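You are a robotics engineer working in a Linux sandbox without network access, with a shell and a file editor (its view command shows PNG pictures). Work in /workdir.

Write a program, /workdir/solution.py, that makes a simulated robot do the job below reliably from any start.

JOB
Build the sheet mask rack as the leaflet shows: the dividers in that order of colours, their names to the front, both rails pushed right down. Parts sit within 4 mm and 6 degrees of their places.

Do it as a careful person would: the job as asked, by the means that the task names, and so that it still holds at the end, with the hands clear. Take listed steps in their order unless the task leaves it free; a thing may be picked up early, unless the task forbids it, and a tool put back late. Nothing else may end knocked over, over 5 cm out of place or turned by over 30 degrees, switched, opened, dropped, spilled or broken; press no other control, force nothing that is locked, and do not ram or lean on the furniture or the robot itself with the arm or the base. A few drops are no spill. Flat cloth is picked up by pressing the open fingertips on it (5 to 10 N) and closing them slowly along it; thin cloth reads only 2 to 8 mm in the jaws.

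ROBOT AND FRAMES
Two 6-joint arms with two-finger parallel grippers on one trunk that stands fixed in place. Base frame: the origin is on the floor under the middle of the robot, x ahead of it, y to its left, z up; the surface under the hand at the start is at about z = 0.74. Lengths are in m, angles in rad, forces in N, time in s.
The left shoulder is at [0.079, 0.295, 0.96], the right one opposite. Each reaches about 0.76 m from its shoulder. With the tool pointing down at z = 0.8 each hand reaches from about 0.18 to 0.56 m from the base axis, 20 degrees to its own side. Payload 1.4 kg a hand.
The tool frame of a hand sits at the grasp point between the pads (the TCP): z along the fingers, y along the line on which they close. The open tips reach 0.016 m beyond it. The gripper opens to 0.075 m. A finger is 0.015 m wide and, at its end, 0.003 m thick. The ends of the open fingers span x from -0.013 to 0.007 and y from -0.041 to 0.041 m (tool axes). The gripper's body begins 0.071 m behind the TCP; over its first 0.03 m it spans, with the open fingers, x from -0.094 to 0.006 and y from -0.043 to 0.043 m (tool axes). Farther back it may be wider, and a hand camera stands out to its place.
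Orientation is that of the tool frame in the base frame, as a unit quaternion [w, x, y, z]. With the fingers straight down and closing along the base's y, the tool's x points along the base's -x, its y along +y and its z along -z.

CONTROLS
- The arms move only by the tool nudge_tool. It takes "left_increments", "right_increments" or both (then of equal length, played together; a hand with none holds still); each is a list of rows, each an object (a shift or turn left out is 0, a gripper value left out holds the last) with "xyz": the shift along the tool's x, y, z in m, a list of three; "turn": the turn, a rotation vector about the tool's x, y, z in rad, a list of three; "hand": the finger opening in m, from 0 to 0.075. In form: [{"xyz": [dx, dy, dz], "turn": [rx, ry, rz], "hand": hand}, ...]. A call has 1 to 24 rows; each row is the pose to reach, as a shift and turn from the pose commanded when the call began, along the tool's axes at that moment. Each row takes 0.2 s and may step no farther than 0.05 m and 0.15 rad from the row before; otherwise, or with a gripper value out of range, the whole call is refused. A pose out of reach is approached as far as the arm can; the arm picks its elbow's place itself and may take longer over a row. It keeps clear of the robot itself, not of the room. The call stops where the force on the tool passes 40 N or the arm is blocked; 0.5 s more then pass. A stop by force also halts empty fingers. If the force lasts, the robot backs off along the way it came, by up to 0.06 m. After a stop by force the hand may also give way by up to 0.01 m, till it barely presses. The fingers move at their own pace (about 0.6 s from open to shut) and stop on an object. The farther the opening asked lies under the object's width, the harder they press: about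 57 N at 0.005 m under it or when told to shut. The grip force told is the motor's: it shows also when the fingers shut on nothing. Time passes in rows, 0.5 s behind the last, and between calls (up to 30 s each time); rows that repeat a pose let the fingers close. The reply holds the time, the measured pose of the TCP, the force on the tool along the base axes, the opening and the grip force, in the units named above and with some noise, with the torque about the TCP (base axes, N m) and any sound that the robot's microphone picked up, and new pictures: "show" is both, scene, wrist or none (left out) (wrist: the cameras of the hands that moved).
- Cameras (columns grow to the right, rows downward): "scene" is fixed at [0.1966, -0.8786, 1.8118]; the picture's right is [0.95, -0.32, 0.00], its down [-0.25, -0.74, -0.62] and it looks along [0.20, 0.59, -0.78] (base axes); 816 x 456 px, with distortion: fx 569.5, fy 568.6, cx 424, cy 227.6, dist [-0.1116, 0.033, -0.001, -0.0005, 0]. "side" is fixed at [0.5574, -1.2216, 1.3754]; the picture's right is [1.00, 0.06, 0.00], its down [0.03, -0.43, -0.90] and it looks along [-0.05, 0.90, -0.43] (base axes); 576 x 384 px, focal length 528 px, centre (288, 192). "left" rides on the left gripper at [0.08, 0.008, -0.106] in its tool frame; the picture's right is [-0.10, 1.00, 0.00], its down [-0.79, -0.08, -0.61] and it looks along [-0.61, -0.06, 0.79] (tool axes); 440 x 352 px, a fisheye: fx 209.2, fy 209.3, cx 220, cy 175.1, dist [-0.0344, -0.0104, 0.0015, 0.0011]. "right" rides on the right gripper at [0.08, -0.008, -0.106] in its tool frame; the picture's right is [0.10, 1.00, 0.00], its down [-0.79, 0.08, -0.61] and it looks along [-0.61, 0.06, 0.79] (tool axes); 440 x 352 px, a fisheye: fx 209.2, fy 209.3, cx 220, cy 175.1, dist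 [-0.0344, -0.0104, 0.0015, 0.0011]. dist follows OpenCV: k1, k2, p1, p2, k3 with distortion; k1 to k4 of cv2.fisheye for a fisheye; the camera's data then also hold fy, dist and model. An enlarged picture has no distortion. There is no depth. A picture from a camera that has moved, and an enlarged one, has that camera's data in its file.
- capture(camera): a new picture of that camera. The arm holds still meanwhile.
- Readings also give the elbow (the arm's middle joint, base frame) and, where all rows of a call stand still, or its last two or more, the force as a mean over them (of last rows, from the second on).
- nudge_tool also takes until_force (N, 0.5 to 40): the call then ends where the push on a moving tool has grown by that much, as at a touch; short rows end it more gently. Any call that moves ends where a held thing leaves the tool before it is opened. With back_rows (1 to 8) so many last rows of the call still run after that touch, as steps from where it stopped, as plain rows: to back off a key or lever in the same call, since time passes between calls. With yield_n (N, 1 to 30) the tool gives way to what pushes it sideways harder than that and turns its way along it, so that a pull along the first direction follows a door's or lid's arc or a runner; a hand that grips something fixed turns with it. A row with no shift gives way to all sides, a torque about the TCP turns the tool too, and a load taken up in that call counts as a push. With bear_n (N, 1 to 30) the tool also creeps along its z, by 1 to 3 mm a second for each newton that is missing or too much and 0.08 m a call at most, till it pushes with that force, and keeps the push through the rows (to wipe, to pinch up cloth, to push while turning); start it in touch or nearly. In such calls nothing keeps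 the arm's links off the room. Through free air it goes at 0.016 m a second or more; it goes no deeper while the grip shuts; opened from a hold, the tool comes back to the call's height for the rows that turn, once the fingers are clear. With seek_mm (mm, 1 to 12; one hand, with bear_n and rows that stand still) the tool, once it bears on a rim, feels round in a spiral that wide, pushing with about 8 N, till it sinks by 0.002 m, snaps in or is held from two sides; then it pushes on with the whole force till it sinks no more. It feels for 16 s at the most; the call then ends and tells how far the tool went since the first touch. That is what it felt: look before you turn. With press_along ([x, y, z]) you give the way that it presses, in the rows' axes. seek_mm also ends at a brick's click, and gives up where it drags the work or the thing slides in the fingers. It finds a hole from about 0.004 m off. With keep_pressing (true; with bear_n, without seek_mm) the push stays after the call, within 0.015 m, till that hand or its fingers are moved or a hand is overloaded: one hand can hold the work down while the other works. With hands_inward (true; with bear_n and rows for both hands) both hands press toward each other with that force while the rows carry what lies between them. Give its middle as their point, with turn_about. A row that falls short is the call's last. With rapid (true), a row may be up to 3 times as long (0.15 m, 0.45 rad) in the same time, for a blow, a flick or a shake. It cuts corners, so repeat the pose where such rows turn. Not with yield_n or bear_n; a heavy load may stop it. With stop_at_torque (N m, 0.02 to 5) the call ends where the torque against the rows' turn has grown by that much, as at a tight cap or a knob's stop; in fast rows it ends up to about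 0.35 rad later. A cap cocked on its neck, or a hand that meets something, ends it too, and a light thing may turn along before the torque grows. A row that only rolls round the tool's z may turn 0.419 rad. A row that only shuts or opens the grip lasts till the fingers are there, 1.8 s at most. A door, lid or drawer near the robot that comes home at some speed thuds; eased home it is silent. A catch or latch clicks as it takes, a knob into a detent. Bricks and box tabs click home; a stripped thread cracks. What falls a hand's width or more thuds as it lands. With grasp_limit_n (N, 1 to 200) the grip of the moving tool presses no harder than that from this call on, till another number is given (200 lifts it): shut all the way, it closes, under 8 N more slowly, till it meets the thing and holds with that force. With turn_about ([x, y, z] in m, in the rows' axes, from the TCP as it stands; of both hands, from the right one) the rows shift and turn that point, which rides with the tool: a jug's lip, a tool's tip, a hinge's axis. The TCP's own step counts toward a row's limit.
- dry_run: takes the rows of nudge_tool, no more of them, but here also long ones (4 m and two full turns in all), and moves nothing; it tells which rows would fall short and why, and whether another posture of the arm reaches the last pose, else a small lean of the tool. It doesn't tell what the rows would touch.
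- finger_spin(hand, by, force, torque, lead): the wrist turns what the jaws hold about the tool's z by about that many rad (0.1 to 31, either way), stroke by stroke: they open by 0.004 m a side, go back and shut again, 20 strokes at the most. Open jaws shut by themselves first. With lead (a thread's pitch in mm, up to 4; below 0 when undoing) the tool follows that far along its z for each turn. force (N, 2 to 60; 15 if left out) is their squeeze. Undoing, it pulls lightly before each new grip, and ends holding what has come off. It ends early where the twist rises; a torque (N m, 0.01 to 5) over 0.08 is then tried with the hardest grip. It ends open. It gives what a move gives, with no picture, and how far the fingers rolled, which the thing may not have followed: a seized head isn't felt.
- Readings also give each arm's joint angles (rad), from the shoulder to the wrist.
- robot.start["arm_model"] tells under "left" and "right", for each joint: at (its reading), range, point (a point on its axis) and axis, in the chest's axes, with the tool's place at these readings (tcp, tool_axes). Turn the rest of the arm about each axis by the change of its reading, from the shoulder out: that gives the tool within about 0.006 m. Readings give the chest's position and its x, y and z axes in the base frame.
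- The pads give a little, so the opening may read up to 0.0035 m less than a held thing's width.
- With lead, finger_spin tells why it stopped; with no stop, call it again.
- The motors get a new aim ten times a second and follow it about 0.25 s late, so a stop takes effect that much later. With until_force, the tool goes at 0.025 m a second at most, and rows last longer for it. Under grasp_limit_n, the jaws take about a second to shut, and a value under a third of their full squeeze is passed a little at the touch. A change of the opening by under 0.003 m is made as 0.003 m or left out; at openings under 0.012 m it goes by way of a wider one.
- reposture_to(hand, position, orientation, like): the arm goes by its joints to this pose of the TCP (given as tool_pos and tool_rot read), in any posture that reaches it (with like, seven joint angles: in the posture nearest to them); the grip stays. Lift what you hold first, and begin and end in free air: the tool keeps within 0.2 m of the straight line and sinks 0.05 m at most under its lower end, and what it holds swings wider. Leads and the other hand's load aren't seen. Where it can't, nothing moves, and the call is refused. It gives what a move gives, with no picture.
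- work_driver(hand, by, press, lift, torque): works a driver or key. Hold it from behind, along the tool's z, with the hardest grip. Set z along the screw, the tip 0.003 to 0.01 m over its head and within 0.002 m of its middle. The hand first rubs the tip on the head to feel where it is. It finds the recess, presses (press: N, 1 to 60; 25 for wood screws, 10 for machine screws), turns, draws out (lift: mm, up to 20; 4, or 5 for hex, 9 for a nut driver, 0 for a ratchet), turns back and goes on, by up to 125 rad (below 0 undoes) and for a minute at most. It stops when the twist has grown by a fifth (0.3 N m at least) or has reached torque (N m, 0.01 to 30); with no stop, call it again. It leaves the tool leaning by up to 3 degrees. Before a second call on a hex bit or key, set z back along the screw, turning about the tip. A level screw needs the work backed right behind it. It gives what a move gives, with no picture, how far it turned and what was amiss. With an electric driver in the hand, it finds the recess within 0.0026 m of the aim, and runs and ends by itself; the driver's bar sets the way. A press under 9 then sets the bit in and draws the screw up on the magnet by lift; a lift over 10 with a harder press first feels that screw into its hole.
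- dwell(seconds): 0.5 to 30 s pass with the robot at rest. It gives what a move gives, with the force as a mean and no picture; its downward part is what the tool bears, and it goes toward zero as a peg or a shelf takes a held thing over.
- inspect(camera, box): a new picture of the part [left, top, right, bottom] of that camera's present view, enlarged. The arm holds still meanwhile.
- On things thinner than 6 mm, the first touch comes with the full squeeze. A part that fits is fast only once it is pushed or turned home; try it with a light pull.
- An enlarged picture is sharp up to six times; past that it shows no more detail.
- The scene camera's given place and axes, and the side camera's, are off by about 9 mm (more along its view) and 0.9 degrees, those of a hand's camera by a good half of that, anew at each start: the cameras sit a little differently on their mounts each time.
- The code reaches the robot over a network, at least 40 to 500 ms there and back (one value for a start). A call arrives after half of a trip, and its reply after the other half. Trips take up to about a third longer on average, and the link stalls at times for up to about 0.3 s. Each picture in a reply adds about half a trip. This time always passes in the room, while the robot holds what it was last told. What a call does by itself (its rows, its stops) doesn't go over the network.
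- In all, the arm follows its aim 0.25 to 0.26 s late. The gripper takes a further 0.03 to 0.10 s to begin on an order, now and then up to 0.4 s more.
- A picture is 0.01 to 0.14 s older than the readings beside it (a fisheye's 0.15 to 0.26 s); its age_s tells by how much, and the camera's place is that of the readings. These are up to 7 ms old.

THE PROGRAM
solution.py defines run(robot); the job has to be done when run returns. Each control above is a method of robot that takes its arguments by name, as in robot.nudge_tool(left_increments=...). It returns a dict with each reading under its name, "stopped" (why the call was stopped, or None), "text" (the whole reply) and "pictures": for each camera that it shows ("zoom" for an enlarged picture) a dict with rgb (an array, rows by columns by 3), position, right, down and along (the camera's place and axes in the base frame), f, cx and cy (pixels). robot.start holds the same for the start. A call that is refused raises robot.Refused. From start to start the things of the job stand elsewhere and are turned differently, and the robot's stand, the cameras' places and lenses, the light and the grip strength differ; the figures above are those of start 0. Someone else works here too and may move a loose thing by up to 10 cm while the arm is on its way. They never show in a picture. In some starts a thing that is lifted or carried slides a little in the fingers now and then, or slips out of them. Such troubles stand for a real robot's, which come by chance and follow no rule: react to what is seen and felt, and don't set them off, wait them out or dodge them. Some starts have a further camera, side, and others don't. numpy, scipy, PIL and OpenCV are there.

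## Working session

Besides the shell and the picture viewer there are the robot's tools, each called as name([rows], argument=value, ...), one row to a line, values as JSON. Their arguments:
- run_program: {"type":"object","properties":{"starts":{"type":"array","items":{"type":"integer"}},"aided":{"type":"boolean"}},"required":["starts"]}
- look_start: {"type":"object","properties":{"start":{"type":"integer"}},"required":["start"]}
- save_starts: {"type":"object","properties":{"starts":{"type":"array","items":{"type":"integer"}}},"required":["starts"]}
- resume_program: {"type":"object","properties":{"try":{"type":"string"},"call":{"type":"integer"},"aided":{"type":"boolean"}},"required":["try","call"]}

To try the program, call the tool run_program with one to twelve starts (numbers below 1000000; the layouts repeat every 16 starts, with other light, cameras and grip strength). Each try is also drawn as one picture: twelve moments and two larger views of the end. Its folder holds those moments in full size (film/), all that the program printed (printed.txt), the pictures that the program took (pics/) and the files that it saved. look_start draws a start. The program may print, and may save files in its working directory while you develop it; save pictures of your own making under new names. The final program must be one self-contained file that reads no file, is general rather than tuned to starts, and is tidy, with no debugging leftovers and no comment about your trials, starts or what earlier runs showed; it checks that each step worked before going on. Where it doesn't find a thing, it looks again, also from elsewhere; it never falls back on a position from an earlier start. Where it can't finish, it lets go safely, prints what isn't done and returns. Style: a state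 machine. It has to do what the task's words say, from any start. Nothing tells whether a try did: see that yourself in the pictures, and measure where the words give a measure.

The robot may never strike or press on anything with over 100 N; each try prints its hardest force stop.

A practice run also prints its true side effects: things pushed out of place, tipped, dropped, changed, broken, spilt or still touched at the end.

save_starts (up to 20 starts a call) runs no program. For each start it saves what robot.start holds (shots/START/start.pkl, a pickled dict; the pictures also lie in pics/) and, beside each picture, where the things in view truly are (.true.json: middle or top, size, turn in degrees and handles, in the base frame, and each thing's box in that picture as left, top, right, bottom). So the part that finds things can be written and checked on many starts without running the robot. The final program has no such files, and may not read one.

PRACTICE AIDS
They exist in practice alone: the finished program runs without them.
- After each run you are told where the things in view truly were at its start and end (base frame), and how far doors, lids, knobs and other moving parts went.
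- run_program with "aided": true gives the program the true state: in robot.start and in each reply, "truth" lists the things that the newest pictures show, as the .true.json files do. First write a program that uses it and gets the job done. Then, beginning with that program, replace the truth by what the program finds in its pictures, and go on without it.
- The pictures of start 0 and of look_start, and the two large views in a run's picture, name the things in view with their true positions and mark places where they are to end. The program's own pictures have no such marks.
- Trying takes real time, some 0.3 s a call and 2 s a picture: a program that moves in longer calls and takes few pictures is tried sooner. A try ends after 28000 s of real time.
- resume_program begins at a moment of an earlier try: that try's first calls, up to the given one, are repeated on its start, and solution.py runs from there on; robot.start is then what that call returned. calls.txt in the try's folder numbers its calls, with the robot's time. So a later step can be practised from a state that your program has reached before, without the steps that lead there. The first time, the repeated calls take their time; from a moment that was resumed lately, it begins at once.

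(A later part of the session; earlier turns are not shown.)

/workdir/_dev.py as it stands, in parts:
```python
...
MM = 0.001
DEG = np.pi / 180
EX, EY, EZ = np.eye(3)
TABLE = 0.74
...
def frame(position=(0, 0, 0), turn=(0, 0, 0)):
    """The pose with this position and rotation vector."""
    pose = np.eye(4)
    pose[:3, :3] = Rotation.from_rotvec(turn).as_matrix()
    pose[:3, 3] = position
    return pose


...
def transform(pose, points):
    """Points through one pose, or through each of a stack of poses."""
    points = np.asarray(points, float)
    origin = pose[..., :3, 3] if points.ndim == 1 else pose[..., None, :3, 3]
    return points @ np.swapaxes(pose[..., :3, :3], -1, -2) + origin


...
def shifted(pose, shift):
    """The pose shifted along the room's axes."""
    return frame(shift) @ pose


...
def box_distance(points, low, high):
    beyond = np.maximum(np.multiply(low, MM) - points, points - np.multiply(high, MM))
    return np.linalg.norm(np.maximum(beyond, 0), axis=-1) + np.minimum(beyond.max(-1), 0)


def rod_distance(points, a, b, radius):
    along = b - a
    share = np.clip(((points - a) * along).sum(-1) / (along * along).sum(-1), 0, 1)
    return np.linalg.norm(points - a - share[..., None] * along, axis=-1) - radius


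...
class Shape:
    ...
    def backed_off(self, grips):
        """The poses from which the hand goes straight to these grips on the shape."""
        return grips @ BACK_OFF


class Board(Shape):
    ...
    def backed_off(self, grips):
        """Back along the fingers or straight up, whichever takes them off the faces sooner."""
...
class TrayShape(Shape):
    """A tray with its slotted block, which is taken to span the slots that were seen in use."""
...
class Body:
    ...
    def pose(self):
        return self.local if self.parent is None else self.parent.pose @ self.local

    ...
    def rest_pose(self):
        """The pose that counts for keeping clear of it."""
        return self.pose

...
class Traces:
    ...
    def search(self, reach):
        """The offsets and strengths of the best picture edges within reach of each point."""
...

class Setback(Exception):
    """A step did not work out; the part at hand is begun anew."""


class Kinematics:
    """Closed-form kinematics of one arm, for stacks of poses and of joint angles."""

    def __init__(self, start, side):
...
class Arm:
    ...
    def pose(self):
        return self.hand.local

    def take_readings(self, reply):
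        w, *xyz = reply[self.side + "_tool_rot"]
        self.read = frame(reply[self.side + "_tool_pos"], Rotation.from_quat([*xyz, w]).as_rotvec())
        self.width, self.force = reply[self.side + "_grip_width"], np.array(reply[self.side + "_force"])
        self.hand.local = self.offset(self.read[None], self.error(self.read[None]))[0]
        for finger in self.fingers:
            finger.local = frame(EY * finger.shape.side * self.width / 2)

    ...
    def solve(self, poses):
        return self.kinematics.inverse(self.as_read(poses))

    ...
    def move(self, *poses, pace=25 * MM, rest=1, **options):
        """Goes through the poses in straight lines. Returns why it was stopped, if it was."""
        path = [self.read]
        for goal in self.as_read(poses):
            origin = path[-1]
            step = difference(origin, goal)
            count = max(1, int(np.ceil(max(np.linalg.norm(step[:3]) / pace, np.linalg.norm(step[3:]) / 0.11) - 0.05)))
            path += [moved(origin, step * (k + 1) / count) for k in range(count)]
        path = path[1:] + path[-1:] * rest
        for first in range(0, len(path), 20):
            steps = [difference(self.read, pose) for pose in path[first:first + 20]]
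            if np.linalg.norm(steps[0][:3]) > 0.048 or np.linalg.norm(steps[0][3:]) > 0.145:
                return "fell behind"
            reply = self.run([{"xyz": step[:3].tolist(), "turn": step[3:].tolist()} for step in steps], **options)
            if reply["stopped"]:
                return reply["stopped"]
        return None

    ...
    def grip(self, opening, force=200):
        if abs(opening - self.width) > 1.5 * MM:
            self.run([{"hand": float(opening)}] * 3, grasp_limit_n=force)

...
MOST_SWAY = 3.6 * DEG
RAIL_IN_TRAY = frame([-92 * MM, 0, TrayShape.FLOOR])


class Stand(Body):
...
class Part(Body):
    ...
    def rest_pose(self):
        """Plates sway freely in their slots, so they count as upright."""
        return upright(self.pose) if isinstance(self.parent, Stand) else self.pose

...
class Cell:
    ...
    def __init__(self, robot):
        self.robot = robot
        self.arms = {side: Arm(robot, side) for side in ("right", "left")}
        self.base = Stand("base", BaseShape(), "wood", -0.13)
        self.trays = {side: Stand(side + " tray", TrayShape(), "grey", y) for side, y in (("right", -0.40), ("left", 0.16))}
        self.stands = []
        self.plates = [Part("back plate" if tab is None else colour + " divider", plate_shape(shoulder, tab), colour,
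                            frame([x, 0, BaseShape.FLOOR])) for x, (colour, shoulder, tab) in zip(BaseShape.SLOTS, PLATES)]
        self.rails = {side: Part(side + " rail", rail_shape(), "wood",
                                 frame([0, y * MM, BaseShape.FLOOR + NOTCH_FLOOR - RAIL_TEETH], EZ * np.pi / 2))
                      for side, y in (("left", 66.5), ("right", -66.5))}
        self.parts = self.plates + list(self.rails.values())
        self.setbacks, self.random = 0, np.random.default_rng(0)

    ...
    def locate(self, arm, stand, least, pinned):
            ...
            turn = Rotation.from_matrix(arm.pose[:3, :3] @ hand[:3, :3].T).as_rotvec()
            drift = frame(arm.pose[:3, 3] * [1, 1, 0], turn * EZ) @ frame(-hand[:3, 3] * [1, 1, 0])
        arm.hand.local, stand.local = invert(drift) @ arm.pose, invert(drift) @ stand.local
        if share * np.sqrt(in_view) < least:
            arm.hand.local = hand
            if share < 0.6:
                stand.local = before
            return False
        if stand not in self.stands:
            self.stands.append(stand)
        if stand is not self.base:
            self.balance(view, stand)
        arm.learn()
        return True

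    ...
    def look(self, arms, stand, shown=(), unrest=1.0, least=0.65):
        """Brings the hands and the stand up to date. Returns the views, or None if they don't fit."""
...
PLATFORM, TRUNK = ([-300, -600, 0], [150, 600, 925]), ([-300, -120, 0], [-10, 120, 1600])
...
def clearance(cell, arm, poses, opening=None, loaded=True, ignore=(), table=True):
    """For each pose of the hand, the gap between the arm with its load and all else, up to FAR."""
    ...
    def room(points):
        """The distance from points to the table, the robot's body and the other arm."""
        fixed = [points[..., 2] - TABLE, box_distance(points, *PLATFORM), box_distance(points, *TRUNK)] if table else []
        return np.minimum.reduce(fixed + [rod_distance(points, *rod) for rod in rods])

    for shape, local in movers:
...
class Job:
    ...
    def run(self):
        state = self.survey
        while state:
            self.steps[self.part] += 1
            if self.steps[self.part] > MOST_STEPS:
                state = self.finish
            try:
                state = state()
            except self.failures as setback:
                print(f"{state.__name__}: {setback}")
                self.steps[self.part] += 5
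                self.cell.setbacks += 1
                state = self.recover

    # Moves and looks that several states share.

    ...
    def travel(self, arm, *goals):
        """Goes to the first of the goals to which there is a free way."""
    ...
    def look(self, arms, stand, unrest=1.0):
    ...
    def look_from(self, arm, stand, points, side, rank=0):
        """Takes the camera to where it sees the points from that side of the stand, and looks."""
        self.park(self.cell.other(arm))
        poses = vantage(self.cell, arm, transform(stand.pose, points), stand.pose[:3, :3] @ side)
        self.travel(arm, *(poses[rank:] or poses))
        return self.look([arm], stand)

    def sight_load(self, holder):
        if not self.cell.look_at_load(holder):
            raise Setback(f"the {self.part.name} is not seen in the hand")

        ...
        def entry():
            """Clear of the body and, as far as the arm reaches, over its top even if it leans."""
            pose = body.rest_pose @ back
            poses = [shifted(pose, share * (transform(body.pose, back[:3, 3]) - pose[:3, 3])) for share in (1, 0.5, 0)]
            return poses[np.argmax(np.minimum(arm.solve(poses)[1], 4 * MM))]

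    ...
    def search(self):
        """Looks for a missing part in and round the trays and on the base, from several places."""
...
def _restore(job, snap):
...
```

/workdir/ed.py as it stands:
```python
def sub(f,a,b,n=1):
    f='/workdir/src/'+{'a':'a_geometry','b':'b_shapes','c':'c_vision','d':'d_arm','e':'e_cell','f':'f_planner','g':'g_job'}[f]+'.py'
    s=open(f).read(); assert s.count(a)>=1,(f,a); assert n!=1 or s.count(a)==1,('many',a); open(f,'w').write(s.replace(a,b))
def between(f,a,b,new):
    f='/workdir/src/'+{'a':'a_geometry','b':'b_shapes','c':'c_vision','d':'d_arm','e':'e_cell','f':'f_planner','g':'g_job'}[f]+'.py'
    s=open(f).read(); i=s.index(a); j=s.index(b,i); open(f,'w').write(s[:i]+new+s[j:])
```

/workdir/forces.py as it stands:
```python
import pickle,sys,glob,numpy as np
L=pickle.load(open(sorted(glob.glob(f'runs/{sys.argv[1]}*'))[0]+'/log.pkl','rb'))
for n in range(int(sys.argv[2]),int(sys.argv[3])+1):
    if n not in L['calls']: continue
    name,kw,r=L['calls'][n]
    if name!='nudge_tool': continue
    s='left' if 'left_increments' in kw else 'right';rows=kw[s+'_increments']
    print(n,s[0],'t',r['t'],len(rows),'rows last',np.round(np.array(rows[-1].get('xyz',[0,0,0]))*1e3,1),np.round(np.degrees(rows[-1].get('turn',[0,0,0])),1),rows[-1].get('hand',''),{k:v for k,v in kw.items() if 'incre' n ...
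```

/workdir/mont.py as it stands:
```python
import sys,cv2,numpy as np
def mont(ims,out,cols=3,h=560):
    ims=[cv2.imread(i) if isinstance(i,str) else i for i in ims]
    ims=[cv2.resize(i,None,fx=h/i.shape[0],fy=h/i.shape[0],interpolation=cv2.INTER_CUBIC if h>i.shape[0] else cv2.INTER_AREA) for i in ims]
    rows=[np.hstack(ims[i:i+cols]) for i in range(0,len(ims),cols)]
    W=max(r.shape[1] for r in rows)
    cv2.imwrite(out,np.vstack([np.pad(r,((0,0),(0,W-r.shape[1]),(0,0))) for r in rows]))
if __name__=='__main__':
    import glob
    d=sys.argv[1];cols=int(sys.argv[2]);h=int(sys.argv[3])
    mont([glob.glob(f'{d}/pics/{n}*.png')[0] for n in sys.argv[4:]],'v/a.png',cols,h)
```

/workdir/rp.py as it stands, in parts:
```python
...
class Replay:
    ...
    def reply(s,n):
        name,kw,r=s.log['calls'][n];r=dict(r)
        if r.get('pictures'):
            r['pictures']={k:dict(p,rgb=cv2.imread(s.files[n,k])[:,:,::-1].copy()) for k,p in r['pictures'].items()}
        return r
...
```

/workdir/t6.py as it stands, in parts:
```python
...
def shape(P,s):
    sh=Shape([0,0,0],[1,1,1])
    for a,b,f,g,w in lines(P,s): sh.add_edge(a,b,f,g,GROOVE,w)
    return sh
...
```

View /workdir/v/a.png

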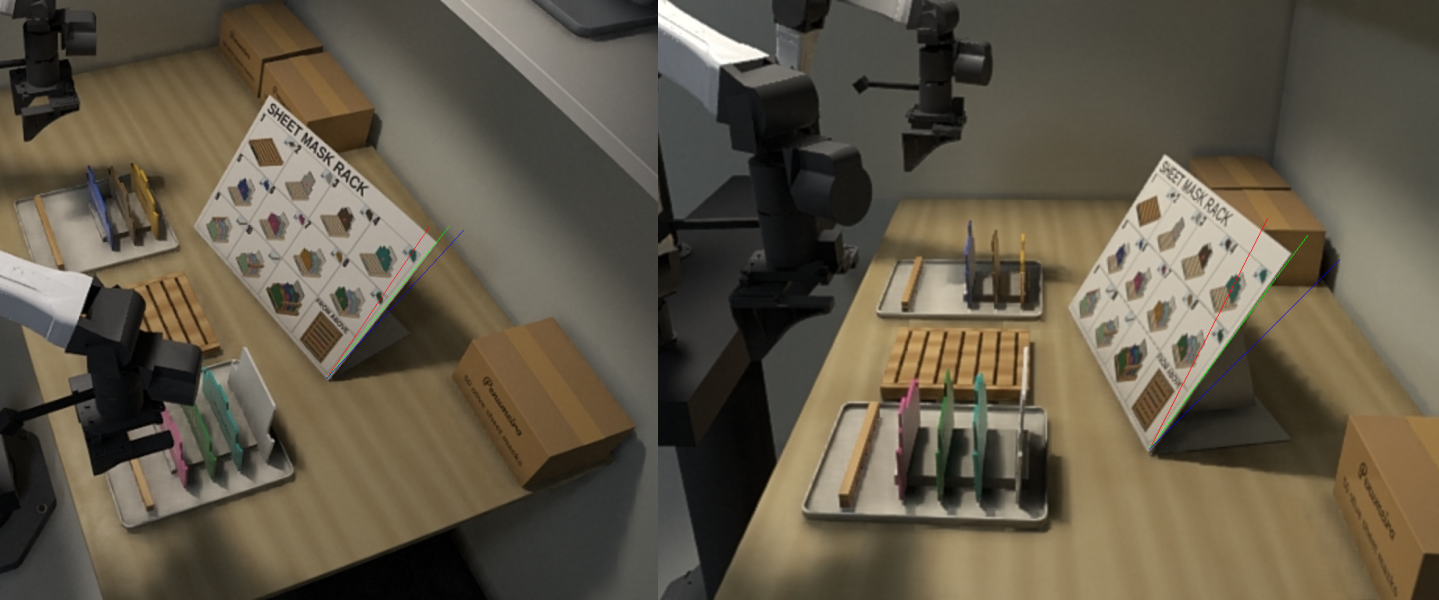

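```bash
cd /workdir && python3 - <<'E'
from ed import *
sub('e','''RAIL_IN_TRAY = frame([-92 * MM, 0, TrayShape.FLOOR])
''','''RAIL_IN_TRAY = frame([-92 * MM, 0, TrayShape.FLOOR])
LEAFLET_BEHIND_BASE, LEAFLET_LEAN = 160 * MM, 30 * DEG
''')
sub('e','''        self.stands = []
''','''        self.stands, self.leaflet_foot = [], np.inf
''')
sub('e','''        if stand not in self.stands:
            self.stands.append(stand)
''','''        if not self.stands:
            self.leaflet_foot = self.base.pose[0, 3] + LEAFLET_BEHIND_BASE
        if stand not in self.stands:
            self.stands.append(stand)
''')
sub('f','''        """The distance from points to the table, the robot's body and the other arm."""
        fixed = [points[..., 2] - TABLE, box_distance(points, *PLATFORM), box_distance(points, *TRUNK)] if table else []
        return np.minimum.reduce(fixed + [rod_distance(points, *rod) for rod in rods])
''','''        """The distance from points to the table, the leaflet, the robot's body and the other arm."""
        height = points[..., 2] - TABLE
        leaflet = (cell.leaflet_foot - points[..., 0]) * np.cos(LEAFLET_LEAN) + height * np.sin(LEAFLET_LEAN)
        fixed = [height, leaflet, box_distance(points, *PLATFORM), box_distance(points, *TRUNK)] if table else []
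        return np.minimum.reduce(fixed + [rod_distance(points, *rod) for rod in rods])
''')
sub('d','''            if reply["stopped"]:
                return reply["stopped"]
''','''            if reply["stopped"] or "leant on" in reply["text"]:
                return reply["stopped"] or "it leans on something"
''')
E
grep -n -B6 -A12 "no free way" runs/024_start50/trace.txt | cut -c1-170 | head -70; grep -n -B5 "no free way" runs/024_start67/trace.txt runs/024_start74/trace.txt runs/023_start38/trace.txt -h| cut -c1-150
```

```text
16-      28 look ok Rtray 0.3/0.1 Rhand 0.6/0.3 [r 202 0.98]
17-      30 look ok Rtray 0.0/0.2 Rhand 0.7/0.8 [r 136 0.95]
18-      39 look ok Rtray 1.6/0.0 Rhand 3.1/0.8 [r 200 0.97]
19- 39 t74 cpu23 PLAN back plate right 
20- 39 t74 cpu24 PICK back plate right y+0 z96 h-1 l-15
21-      43 look ok Rtray 4.2/0.2 Rhand 6.1/2.7 [r 607 0.92]
22:pick: the right arm has no free way
23- 43 t90 cpu26 RECOVER back plate right 
24- 45 t98 cpu26 SURVEY back plate right 
25-      48 look ok base 0.8/0.2 Rhand 1.0/0.2 [r 632 0.94] off [   8.43 -240.41   -2.96   -0.2     3.      8.05]
26-      50 look ok Rtray 0.5/0.1 Rhand 2.1/0.3 [r 523 0.98]
27-      51 take_stock - Rhand 0.2/0.1 [r 493 0.98]
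28-      55 look ok base 0.5/0.1 Lhand 0.8/0.5 [l 611 0.95] off [   7.7  -240.62   -2.99   -0.24    3.51    7.77]
29-      57 look ok Ltray 3.2/0.1 Lhand 4.0/0.7 [l 471 0.97]
30-      58 take_stock - Lhand 0.3/0.1 [l 440 0.97]
31- 59 t132 cpu30 NEXT_PART back plate right 
32- 59 t132 cpu30 PLAN back plate right 
33- 59 t132 cpu31 PICK back plate right y+30 z86 h-1 l-15
34-      63 look ok Rtray 1.1/0.1 Rhand 3.9/1.7 [r 636 0.91]
35:pick: the right arm has no free way
36- 63 t140 cpu34 RECOVER back plate right 
37- 65 t149 cpu34 SURVEY back plate right 
38-      68 look ok base 1.1/0.2 Rhand 1.2/0.2 [r 634 0.94] off [   9.92 -240.75   -2.95   -0.22    3.21    8.11]
39-      70 look ok Rtray 0.7/0.1 Rhand 1.7/0.2 [r 520 0.98]
40-      71 take_stock - Rhand 0.1/0.1 [r 495 0.98]
41-      75 look ok base 0.6/0.1 Lhand 0.7/0.2 [l 612 0.95] off [   9.23 -241.04   -2.99   -0.24    3.54    7.94]
42-      77 look ok Ltray 1.2/0.1 Lhand 1.4/0.4 [l 477 0.99]
43-      78 take_stock - Lhand 0.4/0.1 [l 444 0.97]
44- 79 t182 cpu38 NEXT_PART back plate right 
45- 79 t182 cpu38 PLAN back plate right 
46- 79 t182 cpu39 PICK back plate right y+30 z86 h-1 l-15
47-      83 look ok Rtray 0.9/0.1 Rhand 3.4/1.5 [r 632 0.91]
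48:pick: the right arm has no free way
49- 83 t190 cpu41 RECOVER back plate right 
50- 85 t198 cpu41 SURVEY back plate right 
51-      88 look ok base 1.0/0.0 Rhand 1.0/0.4 [r 633 0.94] off [  10.23 -242.18   -2.95   -0.21    3.22    7.94]
52-      90 look ok Rtray 0.8/0.1 Rhand 1.1/0.3 [r 524 0.98]
53-      91 take_stock - Rhand 0.1/0.1 [r 493 0.98]
54-      95 look ok base 1.2/0.1 Lhand 1.2/0.2 [l 611 0.96] off [   8.82 -241.94   -2.99   -0.24    3.57    7.83]
55-      97 look ok Ltray 0.5/0.0 Lhand 0.6/0.3 [l 475 0.98]
56-      98 take_stock - Lhand 0.4/0.1 [l 443 0.97]
57- 99 t232 cpu45 NEXT_PART back plate right 
58- 99 t232 cpu45 PLAN back plate right 
59- 99 t232 cpu46 PICK back plate right y-15 z116 h-1 l-30
60-      103 look ok Rtray 0.6/0.1 Rhand 4.2/1.6 [r 513 0.93]
11-      22 find_rail ok at [-0.14 -0.52 -0.    0.    0.    0.01] [l 117 0.98]
12- 23 t47 cpu20 NEXT_PART   
13- 23 t47 cpu20 PLAN back plate  
14- 23 t47 cpu21 PICK back plate right y+0 z86 h+1 l-0
15-      26 look ok Rtray 2.3/0.3 Rhand 5.2/1.7 [r 598 0.94]
16:pick: the right arm has no free way
--
24-      40 take_stock - Lhand 0.2/0.1 [l 413 0.97]
25- 41 t93 cpu27 NEXT_PART back plate right 
26- 41 t93 cpu27 PLAN back plate right 
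27- 41 t93 cpu28 PICK back plate right y-30 z106 h-1 l-15
28-      44 look ok Rtray 1.3/0.1 Rhand 6.6/2.9 [r 508 0.92]
29:pick: the right arm has no free way
--
12-      25 find_rail ok at [-0.19  0.12 -0.    0.    0.    0.08] [l 101 0.98]
13- 26 t57 cpu19 NEXT_PART   
14- 26 t57 cpu19 PLAN back plate  
15- 26 t57 cpu20 PICK back plate right y+0 z86 h-1 l-0
16-      30 look ok Rtray 0.9/0.1 Rhand 4.7/1.5 [r 604 0.93]
17:pick: the right arm has no free way
--
25-      44 take_stock - Lhand 0.1/0.0 [l 371 0.95]
26- 45 t111 cpu25 NEXT_PART back plate right 
27- 45 t111 cpu25 PLAN back plate right 
28- 45 t111 cpu26 PICK back plate right y+0 z86 h-1 l-0
29-      49 look ok Rtray 0.4/0.1 Rhand 4.4/1.4 [r 595 0.93]
30:pick: the right arm has no free way
--
38-      63 take_stock - Lhand 0.6/0.2 [l 365 0.94]
39- 64 t165 cpu32 NEXT_PART back plate right 
40- 64 t165 cpu32 PLAN back plate right 
41- 64 t165 cpu33 PICK back plate right y+0 z106 h-1 l-0
42-      68 look ok Rtray 0.9/0.2 Rhand 4.2/1.2 [r 592 0.93]
43:pick: the right arm has no free way
--
21-      43 look ok base 0.3/0.0 Rhand 0.9/0.2 [r 388 0.97] off [ -61.78 -281.9    -3.      0.2     2.03  -11.03]
22-      50 look ok base 1.7/0.5 Rhand 0.7/0.2 [r 473 0.97] off [ -37.83 -283.27   -3.      0.21    2.03  -11.56]
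23- 50 t92 cpu28 PLAN back plate right 
24- 50 t92 cpu29 PICK back plate right y+15 z116 h+1 l-30
25-      53 look ok Rtray 3.9/0.5 Rhand 8.0/1.4 [r 481 0.95]
26:pick: the right arm has no free way
```

```bash
cd /workdir && cat > t39.py <<'E'
from rp import *
for run,calls in (('024_start50',(43,63,83)),('024_start67',(26,44)),('024_start74',(30,49,68)),('023_start38',(53,))):
    R=Replay(run)
    for n in calls:
        c=[x for x in R.log['snaps'] if x[0]==n and x[1]=='recover'][0]
        _dev._restore(R.job,c[3]);J=R.job;arm,body,grip=J.arm,J.part,J.grasp
        arm.take_readings(R.log['calls'][n-1][2]) if 0 else None
        back=body.shape.backed_off(grip[None])[0]
        pose=body.rest_pose@back
        poses=[shifted(pose,s*(transform(body.pose,back[:3,3])-pose[:3,3])) for s in (1,.5,0)]
        now=arm.solve([body.rest_pose@grip,shifted(body.rest_pose@grip,EZ*.03),*poses,arm.pose])[1]*1e3
        gaps=clearance(R.cell,arm,poses)*1e3
        p=[x for x in R.log['snaps'] if x[0]<n and x[1]=='pick'][-1]
        _dev._restore(J,p[3])
        was=arm.solve([body.rest_pose@grip,shifted(body.rest_pose@grip,EZ*.03),body.rest_pose@back])[1]*1e3
        print(run,n,'planned',was,'now',now,'gaps',gaps,'back',(back[:3,3]-grip[:3,3])*1e3)
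E
python3 t39.py
```

```text
Traceback (most recent call last):
  File "/workdir/t39.py", line 6, in <module>
    _dev._restore(R.job,c[3]);J=R.job;arm,body,grip=J.arm,J.part,J.grasp
    ^^^^
NameError: name '_dev' is not defined
```

```bash
cd /workdir && sed -i '1a import _dev' t39.py && python3 t39.py
```

```text
024_start50 43 planned [31.71 24.43 16.85] now [ 18.93  10.04 -39.34 -40.08 -26.77  37.71] gaps [ 7.69  9.04 13.2 ] back [ 0.   16.82 62.79]
024_start50 63 planned [30.87 24.23 13.37] now [ 24.94  16.99 -43.24 -33.13 -11.07  31.26] gaps [ 6.98  8.41 12.85] back [ 0.   19.41 72.44]
024_start50 83 planned [29.43 22.83 12.04] now [ 24.38  16.55 -43.4  -38.08 -12.39  30.3 ] gaps [ 6.98  8.55 13.  ] back [ 0.   19.41 72.44]
024_start67 26 planned [39.52 31.68 13.97] now [ 32.19  23.33 -26.67 -18.38 -11.8   25.94] gaps [ 9.92 10.64 13.15] back [-0.  0. 75.]
024_start67 44 planned [32.77 24.85 13.02] now [ 20.88   8.65 -57.28 -57.66 -41.47  23.15] gaps [ 9.7  11.43 13.15] back [ 0.   14.24 53.13]
024_start74 30 planned [35.86 28.27 13.77] now [ 30.09  21.61 -18.25  -9.02  -2.05  31.11] gaps [ 9.93 10.78 13.15] back [ 0.  0. 75.]
024_start74 49 planned [34.61 27.03 12.53] now [ 30.6   22.11 -17.33  -8.05  -0.98  34.42] gaps [ 9.92 10.63 13.15] back [ 0.  0. 75.]
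024_start74 68 planned [29.2  20.51 12.03] now [ 25.03  15.45 -17.97  -8.79  -1.8   28.48] gaps [ 9.93 10.86 13.3 ] back [ 0.  0. 55.]
023_start38 53 planned [34.07 26.92 18.83] now [ 26.47  12.92 -45.2  -17.72  -4.04  27.31] gaps [ 8.91  9.15 13.3 ] back [ 0.  0. 45.]
```

```bash
cd /workdir && python3 - <<'E'
from ed import *
sub('d','''class Setback(Exception):
    """A step did not work out; the part at hand is begun anew."""
''','''class Setback(Exception):
    """A step did not work out; the part at hand is begun anew."""


class OutOfReach(Setback):
    """Seen from close by, a chosen grip is out of reach; nothing has been touched yet."""
''')
sub('g','''                state = self.recover

    # Moves''','''                state = self.next_part if isinstance(setback, OutOfReach) else self.recover

    # Moves''')
sub('g','''        self.look([arm], stand)
        self.travel(arm, entry())
''','''        self.look([arm], stand)
        if arm.solve([entry(), body.rest_pose @ grip])[1].min() < 2 * MM:
            raise OutOfReach(f"the {arm.side} arm does not reach the {body.name} this way")
        self.travel(arm, entry())
''')
E
awk '($1>=335 && $1<=470) || /call|:/' runs/024_start45/trace.txt | cut -c1-190 | sed -n 1,80p
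```

```text
   call 169   (['right hand out of reach, approached as far as the arm can'], "row 9 (row 9: the arm would meet the robot's body; short by 0.011 m and 0.087 rad)") 
   call 222 STOP stopped in row 15 (right hand): the force on the tool changed by as much as was   
   call 295 STOP stopped in row 11 (right hand): the force on the tool changed by as much as was   
insert: the base is not where it was
   call 323 STOP stopped in row 11 (right hand): the force on the tool changed by as much as was   
insert: the base is not where it was
      335 look ok base 2.4/0.2 Lhand 2.2/0.4 load 0.0/0.0 [l 688 0.95] (0 0.00) off [  59.65 -203.93  162.68   30.67  -29.3   -87.05]
      337 look ok Ltray 0.4/0.0 Lhand 0.7/0.1 load 0.0/0.0 [l 316 0.97] (0 0.00)
      338 take_stock - Lhand 0.4/0.1 load 0.0/0.0 [l 324 0.99] (0 0.00)
339 t811 cpu189 CARRY aloe divider right y+30 z67 h-1 l-38
339 t811 cpu189 APPROACH aloe divider right y+30 z67 h-1 l-38
343 t829 cpu193 ALIGN aloe divider right y+30 z67 h-1 l-38
      345 look ok base 2.4/0.2 Rhand 0.7/0.3 Lhand 1.8/0.3 load 0.5/0.3 [l 271 0.73] (44 0.91) [r 502 0.94] (81 0.97) off [-22.72   0.39  49.64  -0.26  -0.43   0.61]
      348 look FAIL load 0.0/0.0 [l 134 0.64] (53 0.89) [r 495 0.90] (81 0.96) off [-0.47 -2.31 22.23 -2.96  0.13 -0.34]
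      350 look FAIL load 0.0/0.0 [l 134 0.66] (53 0.89) [r 495 0.90] (81 0.96) off [-0.47 -2.31 22.23 -2.96  0.13 -0.34]
align: the base is not where it was
350 t836 cpu202 RECOVER aloe divider right y+30 z67 h-1 l-38
355 t864 cpu205 SURVEY aloe divider right y+30 z67 h-1 l-38
      358 look ok base 2.5/0.1 Lhand 2.1/0.2 load 0.0/0.0 [l 686 0.95] (0 0.00) off [  59.2  -203.73  162.94   30.39  -29.3   -86.82]
      360 look ok Ltray 0.1/0.1 Lhand 0.5/0.2 load 0.0/0.0 [l 317 0.97] (0 0.00)
      361 take_stock - Lhand 0.2/0.1 load 0.0/0.0 [l 324 0.99] (0 0.00)
362 t884 cpu207 CARRY aloe divider right y+30 z67 h-1 l-38
362 t884 cpu207 APPROACH aloe divider right y+30 z67 h-1 l-38
366 t902 cpu210 ALIGN aloe divider right y+30 z67 h-1 l-38
      368 look ok base 1.9/0.2 Rhand 0.2/0.0 Lhand 3.1/0.2 load 0.3/0.1 [l 272 0.70] (44 0.90) [r 511 0.94] (81 0.97) off [-25.05   0.01  50.08  -0.31   0.08   0.37]
      372 look FAIL load 0.0/0.0 [l 135 0.62] (52 0.90) [r 495 0.91] (81 0.97) off [ 0.45 -1.52 23.12 -3.24  0.15 -0.03]
      374 look FAIL load 0.0/0.0 [l 135 0.59] (52 0.88) [r 495 0.92] (81 0.97) off [ 0.45 -1.52 23.12 -3.24  0.15 -0.03]
align: the base is not where it was
374 t911 cpu219 RECOVER aloe divider right y+30 z67 h-1 l-38
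379 t939 cpu220 SURVEY aloe divider right y+30 z67 h-1 l-38
      382 look ok base 2.0/0.2 Lhand 1.6/0.4 load 0.0/0.0 [l 692 0.96] (0 0.00) off [  58.31 -204.28  164.75   30.5   -29.33  -87.12]
      384 look ok Ltray 0.5/0.0 Lhand 0.5/0.2 load 0.0/0.0 [l 315 0.98] (0 0.00)
      385 take_stock - Lhand 0.4/0.1 load 0.0/0.0 [l 324 0.99] (0 0.00)
386 t958 cpu222 CARRY aloe divider right y+30 z67 h-1 l-38
386 t958 cpu223 APPROACH aloe divider right y+30 z67 h-1 l-38
390 t977 cpu226 ALIGN aloe divider right y+30 z67 h-1 l-38
      392 look ok base 2.1/0.3 Rhand 0.2/0.2 Lhand 4.7/0.5 load 8.1/4.4 [l 257 0.72] (45 0.82) [r 513 0.94] (78 0.92) off [-23.43   1.55  42.06   3.98   0.11   0.79]
      396 look ok base 0.6/0.0 Rhand 1.2/0.5 Lhand 1.3/0.4 load 7.8/4.4 [l 128 0.70] (52 0.92) [r 537 0.92] (79 0.96) off [ 0.48  5.8  26.1   1.63  0.06 -0.28]
      400 look ok base 0.2/0.1 Rhand 0.2/0.1 Lhand 1.6/0.2 load 1.5/0.2 [l 136 0.75] (60 0.87) [r 479 0.95] (78 0.94) off [ 0.62 -4.27 22.97 -3.28  0.01  0.02]
      403 look ok base 0.1/0.0 Rhand 0.4/0.1 Lhand 0.7/0.1 load 0.3/0.1 [l 131 0.78] (61 0.87) [r 490 0.95] (79 0.95) off [-0.19 -3.1  22.52 -3.36  0.25 -0.01]
403 t999 cpu238 INSERT aloe divider right y+34 z68 h-1 l-47
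      406 look ok base 1.2/0.2 Rhand 1.0/0.3 Lhand 4.5/0.7 load 2.4/0.7 [l 146 0.81] (33 0.87) [r 435 0.92] (61 0.95) off [-1.75 -1.66  1.07 -1.04 -0.38  0.47]
      409 look ok base 0.6/0.0 Rhand 0.3/0.2 Lhand 1.3/0.2 load 0.2/0.1 [l 146 0.79] (31 0.86) [r 435 0.90] (61 0.96) off [-1.47 -1.55  0.14 -0.49  0.8   0.36]
409 t1014 cpu244 RELEASE aloe divider right y+34 z70 h-1 l-47
412 t1023 cpu244 VERIFY aloe divider right 
      415 look ok base 2.5/0.0 Rhand 2.3/0.3 Lhand 1.7/0.3 [l 237 0.85] [r 793 0.94] off [ 0.04 -0.25 -0.    0.    3.84  0.01]
415 t1025 cpu247 NEXT_PART aloe divider right 
415 t1025 cpu247 PLAN left rail right 
415 t1025 cpu247 PICK left rail left y+19 z30 h+1 l+20
      421 look ok Ltray 2.2/0.4 Lhand 2.7/0.4 [l 263 0.94]
      423 look ok Ltray 0.8/0.2 Lhand 0.2/0.2 [l 232 0.95]
      425 look ok Ltray 3.9/0.3 Lhand 1.2/0.5 [l 161 0.92]
   call 429 STOP stopped in row 5 (left hand): the held thing left the tool; the commanded pose i  
pick: the left rail has slipped out
429 t1063 cpu250 RECOVER left rail left y+18 z29 h+1 l+20
431 t1070 cpu250 SURVEY left rail left y+18 z29 h+1 l+20
      434 look ok base 1.8/0.2 Rhand 2.1/0.6 [r 761 0.94] sway 5.5 5.6 5.5 5.6 5.7 5.6 5.5
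      436 look ok Rtray 1.9/0.2 Rhand 3.2/0.3 [r 390 0.97]
      437 take_stock - Rhand 0.5/0.2 [r 341 0.96]
      442 look ok base 1.4/0.2 Lhand 0.8/0.4 [l 734 0.94] sway 4.7 4.8 4.8 4.7 4.8 4.7 4.6
      444 look ok Ltray 1.9/0.1 Lhand 1.9/0.1 [l 314 0.97]
      445 take_stock - Lhand 0.4/0.1 [l 324 0.98]
      447 find_rail ok at [-0.52  2.52 -0.    0.    0.    0.34] [l 118 0.96]
448 t1111 cpu258 NEXT_PART left rail left 
448 t1111 cpu258 PLAN left rail left 
448 t1111 cpu259 PICK left rail left y+47 z30 h+1 l+20
      451 look ok Ltray 3.0/0.5 Lhand 3.3/0.5 [l 285 0.91]
      453 look ok Ltray 0.8/0.0 Lhand 0.5/0.1 [l 266 0.90]
      455 look ok Ltray 0.9/0.1 Lhand 0.2/0.1 [l 219 0.90]
459 t1132 cpu260 CARRY left rail left y+47 z30 h+1 l+20
459 t1132 cpu260 APPROACH left rail left y+47 z30 h+1 l+20
462 t1147 cpu263 ALIGN left rail left y+47 z30 h+1 l+20
      464 look ok base 1.1/0.1 Rhand 7.4/1.1 Lhand 1.2/0.5 load 1.0/0.7 [r 638 0.95] (93 0.96) [l 551 0.93] (54 0.87) off [19.82 -1.89 49.38 -0.44 14.37  0.48] sway 4.2 3.9 4.4 4.5 4.5 4.4 4
      468 look ok base 0.8/0.0 Rhand 0.8/0.2 Lhand 0.2/0.1 load 0.1/0.2 [r 593 0.95] (86 0.92) [l 556 0.93] (54 0.89) off [ 1.69 -6.97 25.71 -0.27 14.21  0.19] sway 4.3 3.7 4.6 4.8 4.7 4.5 4
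   call 500 STOP stopped in row 8 (left hand): the force on the tool changed by as much as was as  
   call 543 STOP stopped in row 7 (right hand): the force on the tool changed by as much as was a  
```

```bash
cd /workdir && awk '($1>=280 && $1<=333)' runs/024_start45/trace.txt | cut -c1-190 | grep -v "tray\|SURVEY" ; python3 rp.py 024_start45 345 348 425
```

```text
281 t644 cpu149 CARRY aloe divider right y+30 z67 h-1 l-30
281 t644 cpu149 APPROACH aloe divider right y+30 z67 h-1 l-30
285 t660 cpu151 ALIGN aloe divider right y+30 z67 h-1 l-30
      287 look ok base 3.4/0.2 Rhand 3.7/0.7 Lhand 2.4/0.5 load 6.5/4.5 [l 263 0.81] (52 0.92) [r 553 0.88] (83 0.95) off [-22.64   5.88  48.72   3.68   2.02   0.24]
      291 look ok base 0.5/0.0 Rhand 1.0/0.2 Lhand 2.4/0.4 load 1.5/0.8 [l 183 0.69] (56 0.87) [r 508 0.89] (65 0.95) off [ 0.28 -0.25 24.51 -2.3   0.32 -0.21]
      294 look ok base 0.2/0.1 Rhand 0.2/0.1 Lhand 2.0/0.5 load 0.7/0.2 [l 176 0.71] (54 0.92) [r 495 0.91] (65 0.96) off [-0.71 -3.64 22.85 -3.21  0.24 -0.28]
294 t676 cpu161 INSERT aloe divider right y+29 z66 h-1 l-35
      297 look FAIL load 0.0/0.0 [l 154 0.54] (28 0.78) [r 439 0.56] (65 0.95) off [-0.44 -0.34 11.28 -1.59 -0.55  0.09]
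      299 look FAIL load 0.0/0.0 [l 154 0.56] (28 0.82) [r 439 0.56] (65 0.94) off [-0.44 -0.34 11.28 -1.59 -0.55  0.09]
299 t683 cpu167 RECOVER aloe divider right y+29 z66 h-1 l-35
      308 look ok base 2.3/0.1 Lhand 2.3/0.4 load 0.0/0.0 [l 697 0.95] (0 0.00) off [  56.08 -204.81  162.73   27.73  -26.41  -87.5 ]
      311 take_stock - Lhand 1.0/0.2 load 0.0/0.0 [l 324 0.99] (0 0.00)
312 t730 cpu170 CARRY aloe divider right y+29 z66 h-1 l-35
312 t730 cpu170 APPROACH aloe divider right y+29 z66 h-1 l-35
316 t748 cpu173 ALIGN aloe divider right y+29 z66 h-1 l-35
      318 look ok base 2.8/0.0 Rhand 0.6/0.2 Lhand 2.2/0.5 load 4.2/3.6 [l 284 0.75] (47 0.93) [r 513 0.95] (81 0.96) off [-22.6    3.88  45.49   3.45  -0.36   0.53]
      322 look ok base 0.1/0.1 Rhand 1.0/0.4 Lhand 1.1/0.1 load 0.3/0.2 [l 150 0.66] (54 0.91) [r 499 0.92] (81 0.97) off [-0.86 -2.02 23.79 -2.8   0.66 -0.22]
322 t757 cpu180 INSERT aloe divider right y+30 z67 h-1 l-38
      325 look FAIL load 0.0/0.0 [l 122 0.47] (35 0.77) [r 464 0.90] (81 0.97) off [-1.19 -1.9  12.98 -1.75  0.08  0.43]
      327 look FAIL load 0.0/0.0 [l 122 0.47] (35 0.76) [r 464 0.89] (81 0.97) off [-1.19 -1.9  12.98 -1.75  0.08  0.43]
327 t764 cpu186 RECOVER aloe divider right y+30 z67 h-1 l-38
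345 cell.look True
348 cell.look False
425 cell.look True
```

View /workdir/v/a.png

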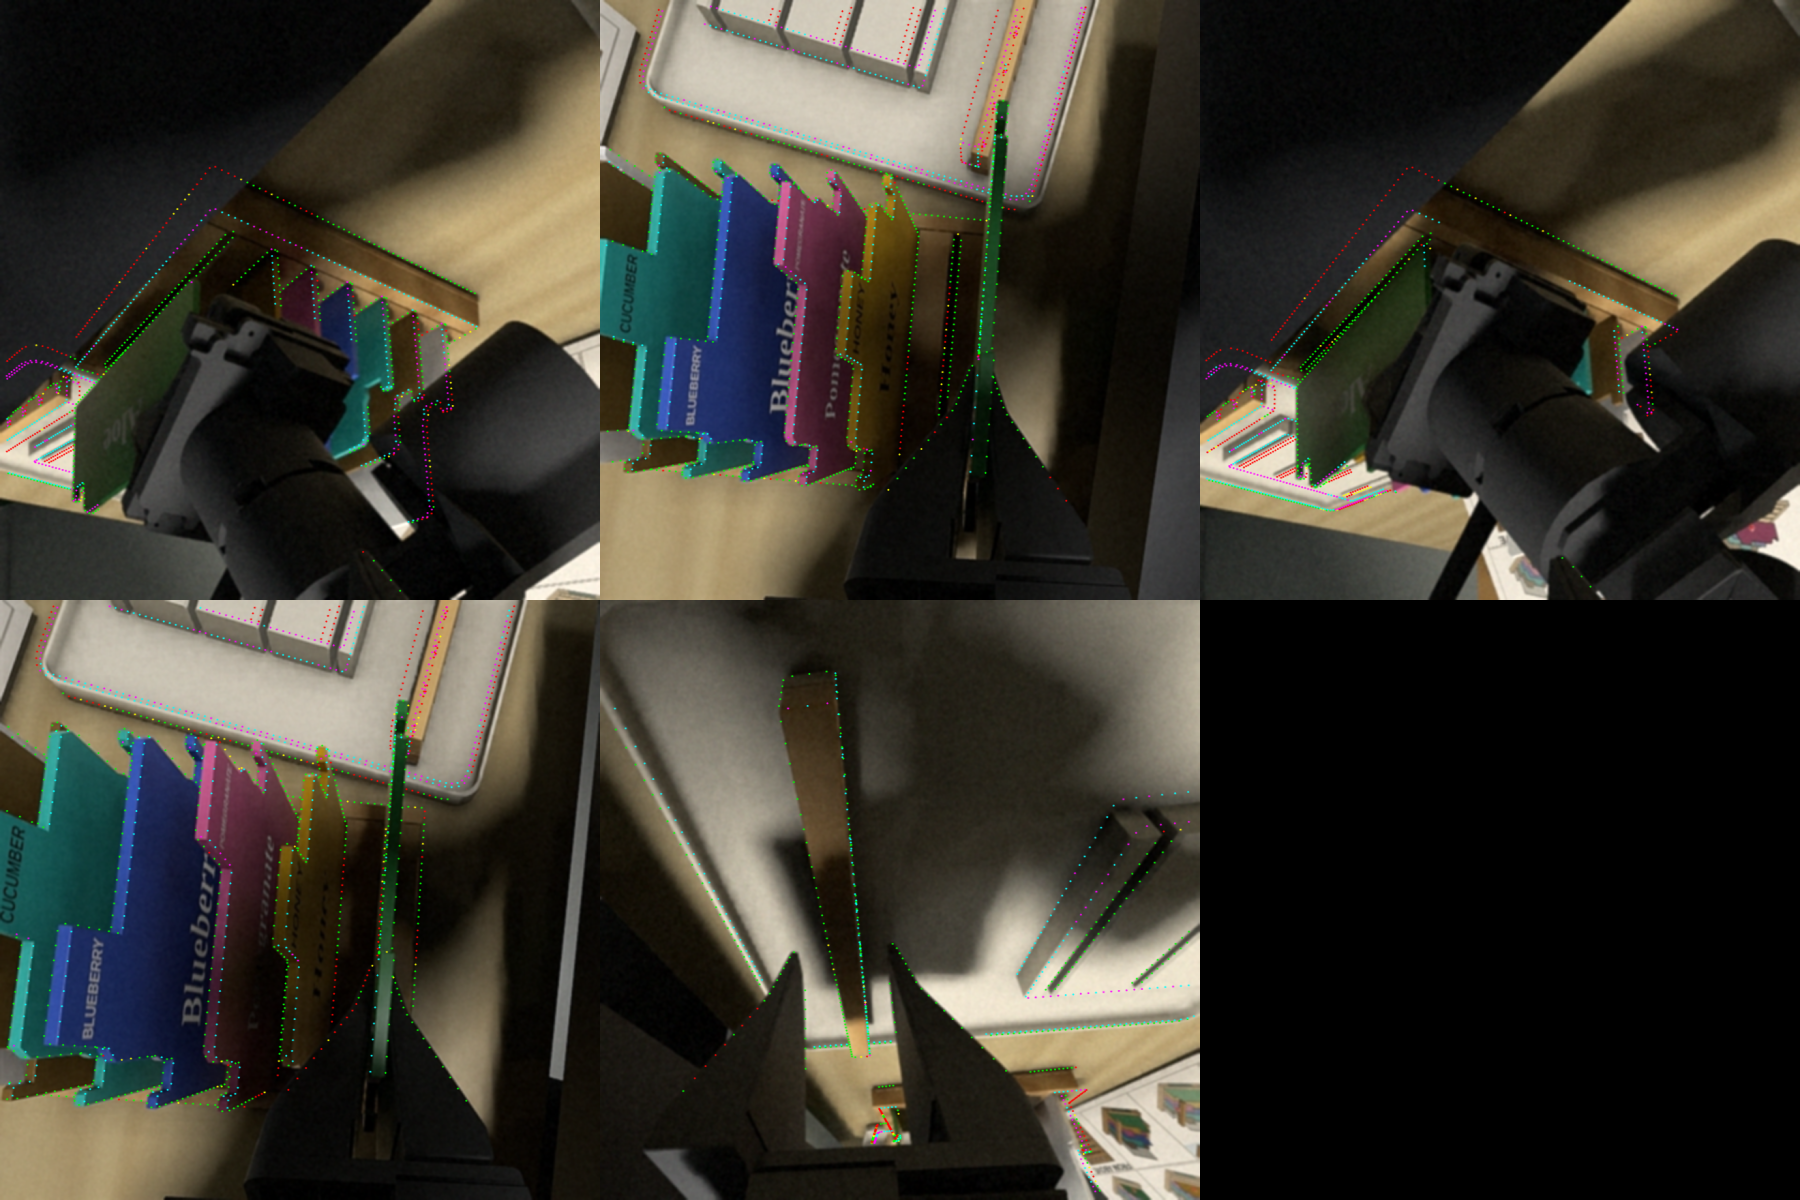

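```bash
cd /workdir && python3 - <<'E'
import glob,re
for d in sorted(glob.glob('runs/01[6-9]*')+glob.glob('runs/02*')):
    try: L=open(d+'/trace.txt').read().splitlines()
    except: continue
    out=[];state=part=None;first=False;prev=None
    for l in L:
        m=re.match(r'\s*(\d+) t\d+ cpu\d+ (\w+) (\w*) ?(\w*)',l)
        if m:
            if m[2]=='CARRY' and state in('PICK','HAND_OVER'): first=state[0]
            state=m[2];part=(m[3][:3] if m[4]!='rail' else m[3][0].upper()+'RAIL');continue
        if 'slipped' in l: out.append(f'{part}:OUT')
        m=re.search(r'^\s*(\d+) look\w* ok.* load ([\d.]+)/([\d.]+)',l)
        if m and state!='SURVEY':
            if float(m[2])>(4 if 'RAIL' in part else 7): out.append(f'{part}:{first or state[:2].lower()}{float(m[2]):.0f}')
            first=False
    print(d[5:],' '.join(out))
E
python3 forces.py 024_start45 424 431 2>&1 | cut -c1-200
```

```text
016_start1 
016_start12 
016_start5 alo:al9 RRAIL:P4
016_start6 
017_start1 RRAIL:in65 RRAIL:al5 RRAIL:al47
017_start6 bac:P8 oli:H13 cuc:P19 LRAIL:in40 LRAIL:al17 LRAIL:al52
018_start1 
018_start10 
018_start15 RRAIL:al5
018_start2 
018_start5 hon:P8
018_start7 
019_start2 
020_start10 
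020_start19 LRAIL:P6
020_start20 
020_start24 oli:H7 RRAIL:P4
020_start25 cuc:P17
020_start7 
021_start19 
022_start19 
023_start27 
023_start29 
023_start30 
023_start32 
023_start38 
023_start44 
024_start29 
024_start37 
024_start45 oli:P52 alo:al8 alo:al8 LRAIL:OUT
024_start49 
024_start50 oli:H11
024_start63 
024_start67 bac:P26
024_start68 
024_start71 oli:P37 oli:H18 oli:al9 oli:H8 pom:P41
024_start72 
024_start73 bac:P15
024_start74 
424 l t 1054.6 8 rows last [ 0.7 -1.1 33.5] [0.1 0.1 0. ]  {'until_force': 12} p [0.2396, 0.1981, 0.787] F [-0.4, 0.1, 0.2] T [-0.04, 0.03, -0.03] w 0.0347 
426 l t 1057.2 5 rows last [ 0.8  0.6 -0.2] [ 0.2 -0.3 -0.1]  {} p [0.2402, 0.1993, 0.7861] F [-0.3, 0.6, -0.3] T [0.02, 0.0, -0.01] w 0.0347 
427 l t 1059.4 6 rows last [-0.7 -0.1 11.6] [ 0.3 -0.4  0.2]  {'until_force': 12} p [0.2413, 0.1946, 0.7747] F [0.1, 0.7, 0.5] T [-0.02, 0.0, 0.0] w 0.0347 
428 l t 1061.0 3 rows last [0. 0. 0.] [0. 0. 0.] 0.0 {'grasp_limit_n': 200} p [0.2406, 0.1942, 0.7747] F [0.7, 0.0, -0.4] T [0.0, -0.02, 0.0] w 0.0109 
429 l t 1062.7 5 rows last [-10.8  -0.2 -28.1] [ 0.1  0.  -0. ]  {} p [0.2402, 0.1945, 0.8043] F [-0.7, 0.3, -1.4] T [-0.02, 0.01, -0.02] w 0.0 STOP
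430 l t 1064.5 3 rows last [0. 0. 0.] [0. 0. 0.] 0.023 {'grasp_limit_n': 200} p [0.2402, 0.1947, 0.8042] F [-1.1, -0.8, 0.4] T [-0.01, -0.02, 0.01] w 0.023 
431 l t 1069.5 20 rows last [  82.3   50.8 -218.8] [-17.9  15.6 -93.5]  {} p [0.2973, 0.3482, 0.9773] F [-1.5, 0.2, -0.8] T [-0.04, -0.02, -0.03] w 0.023 
```

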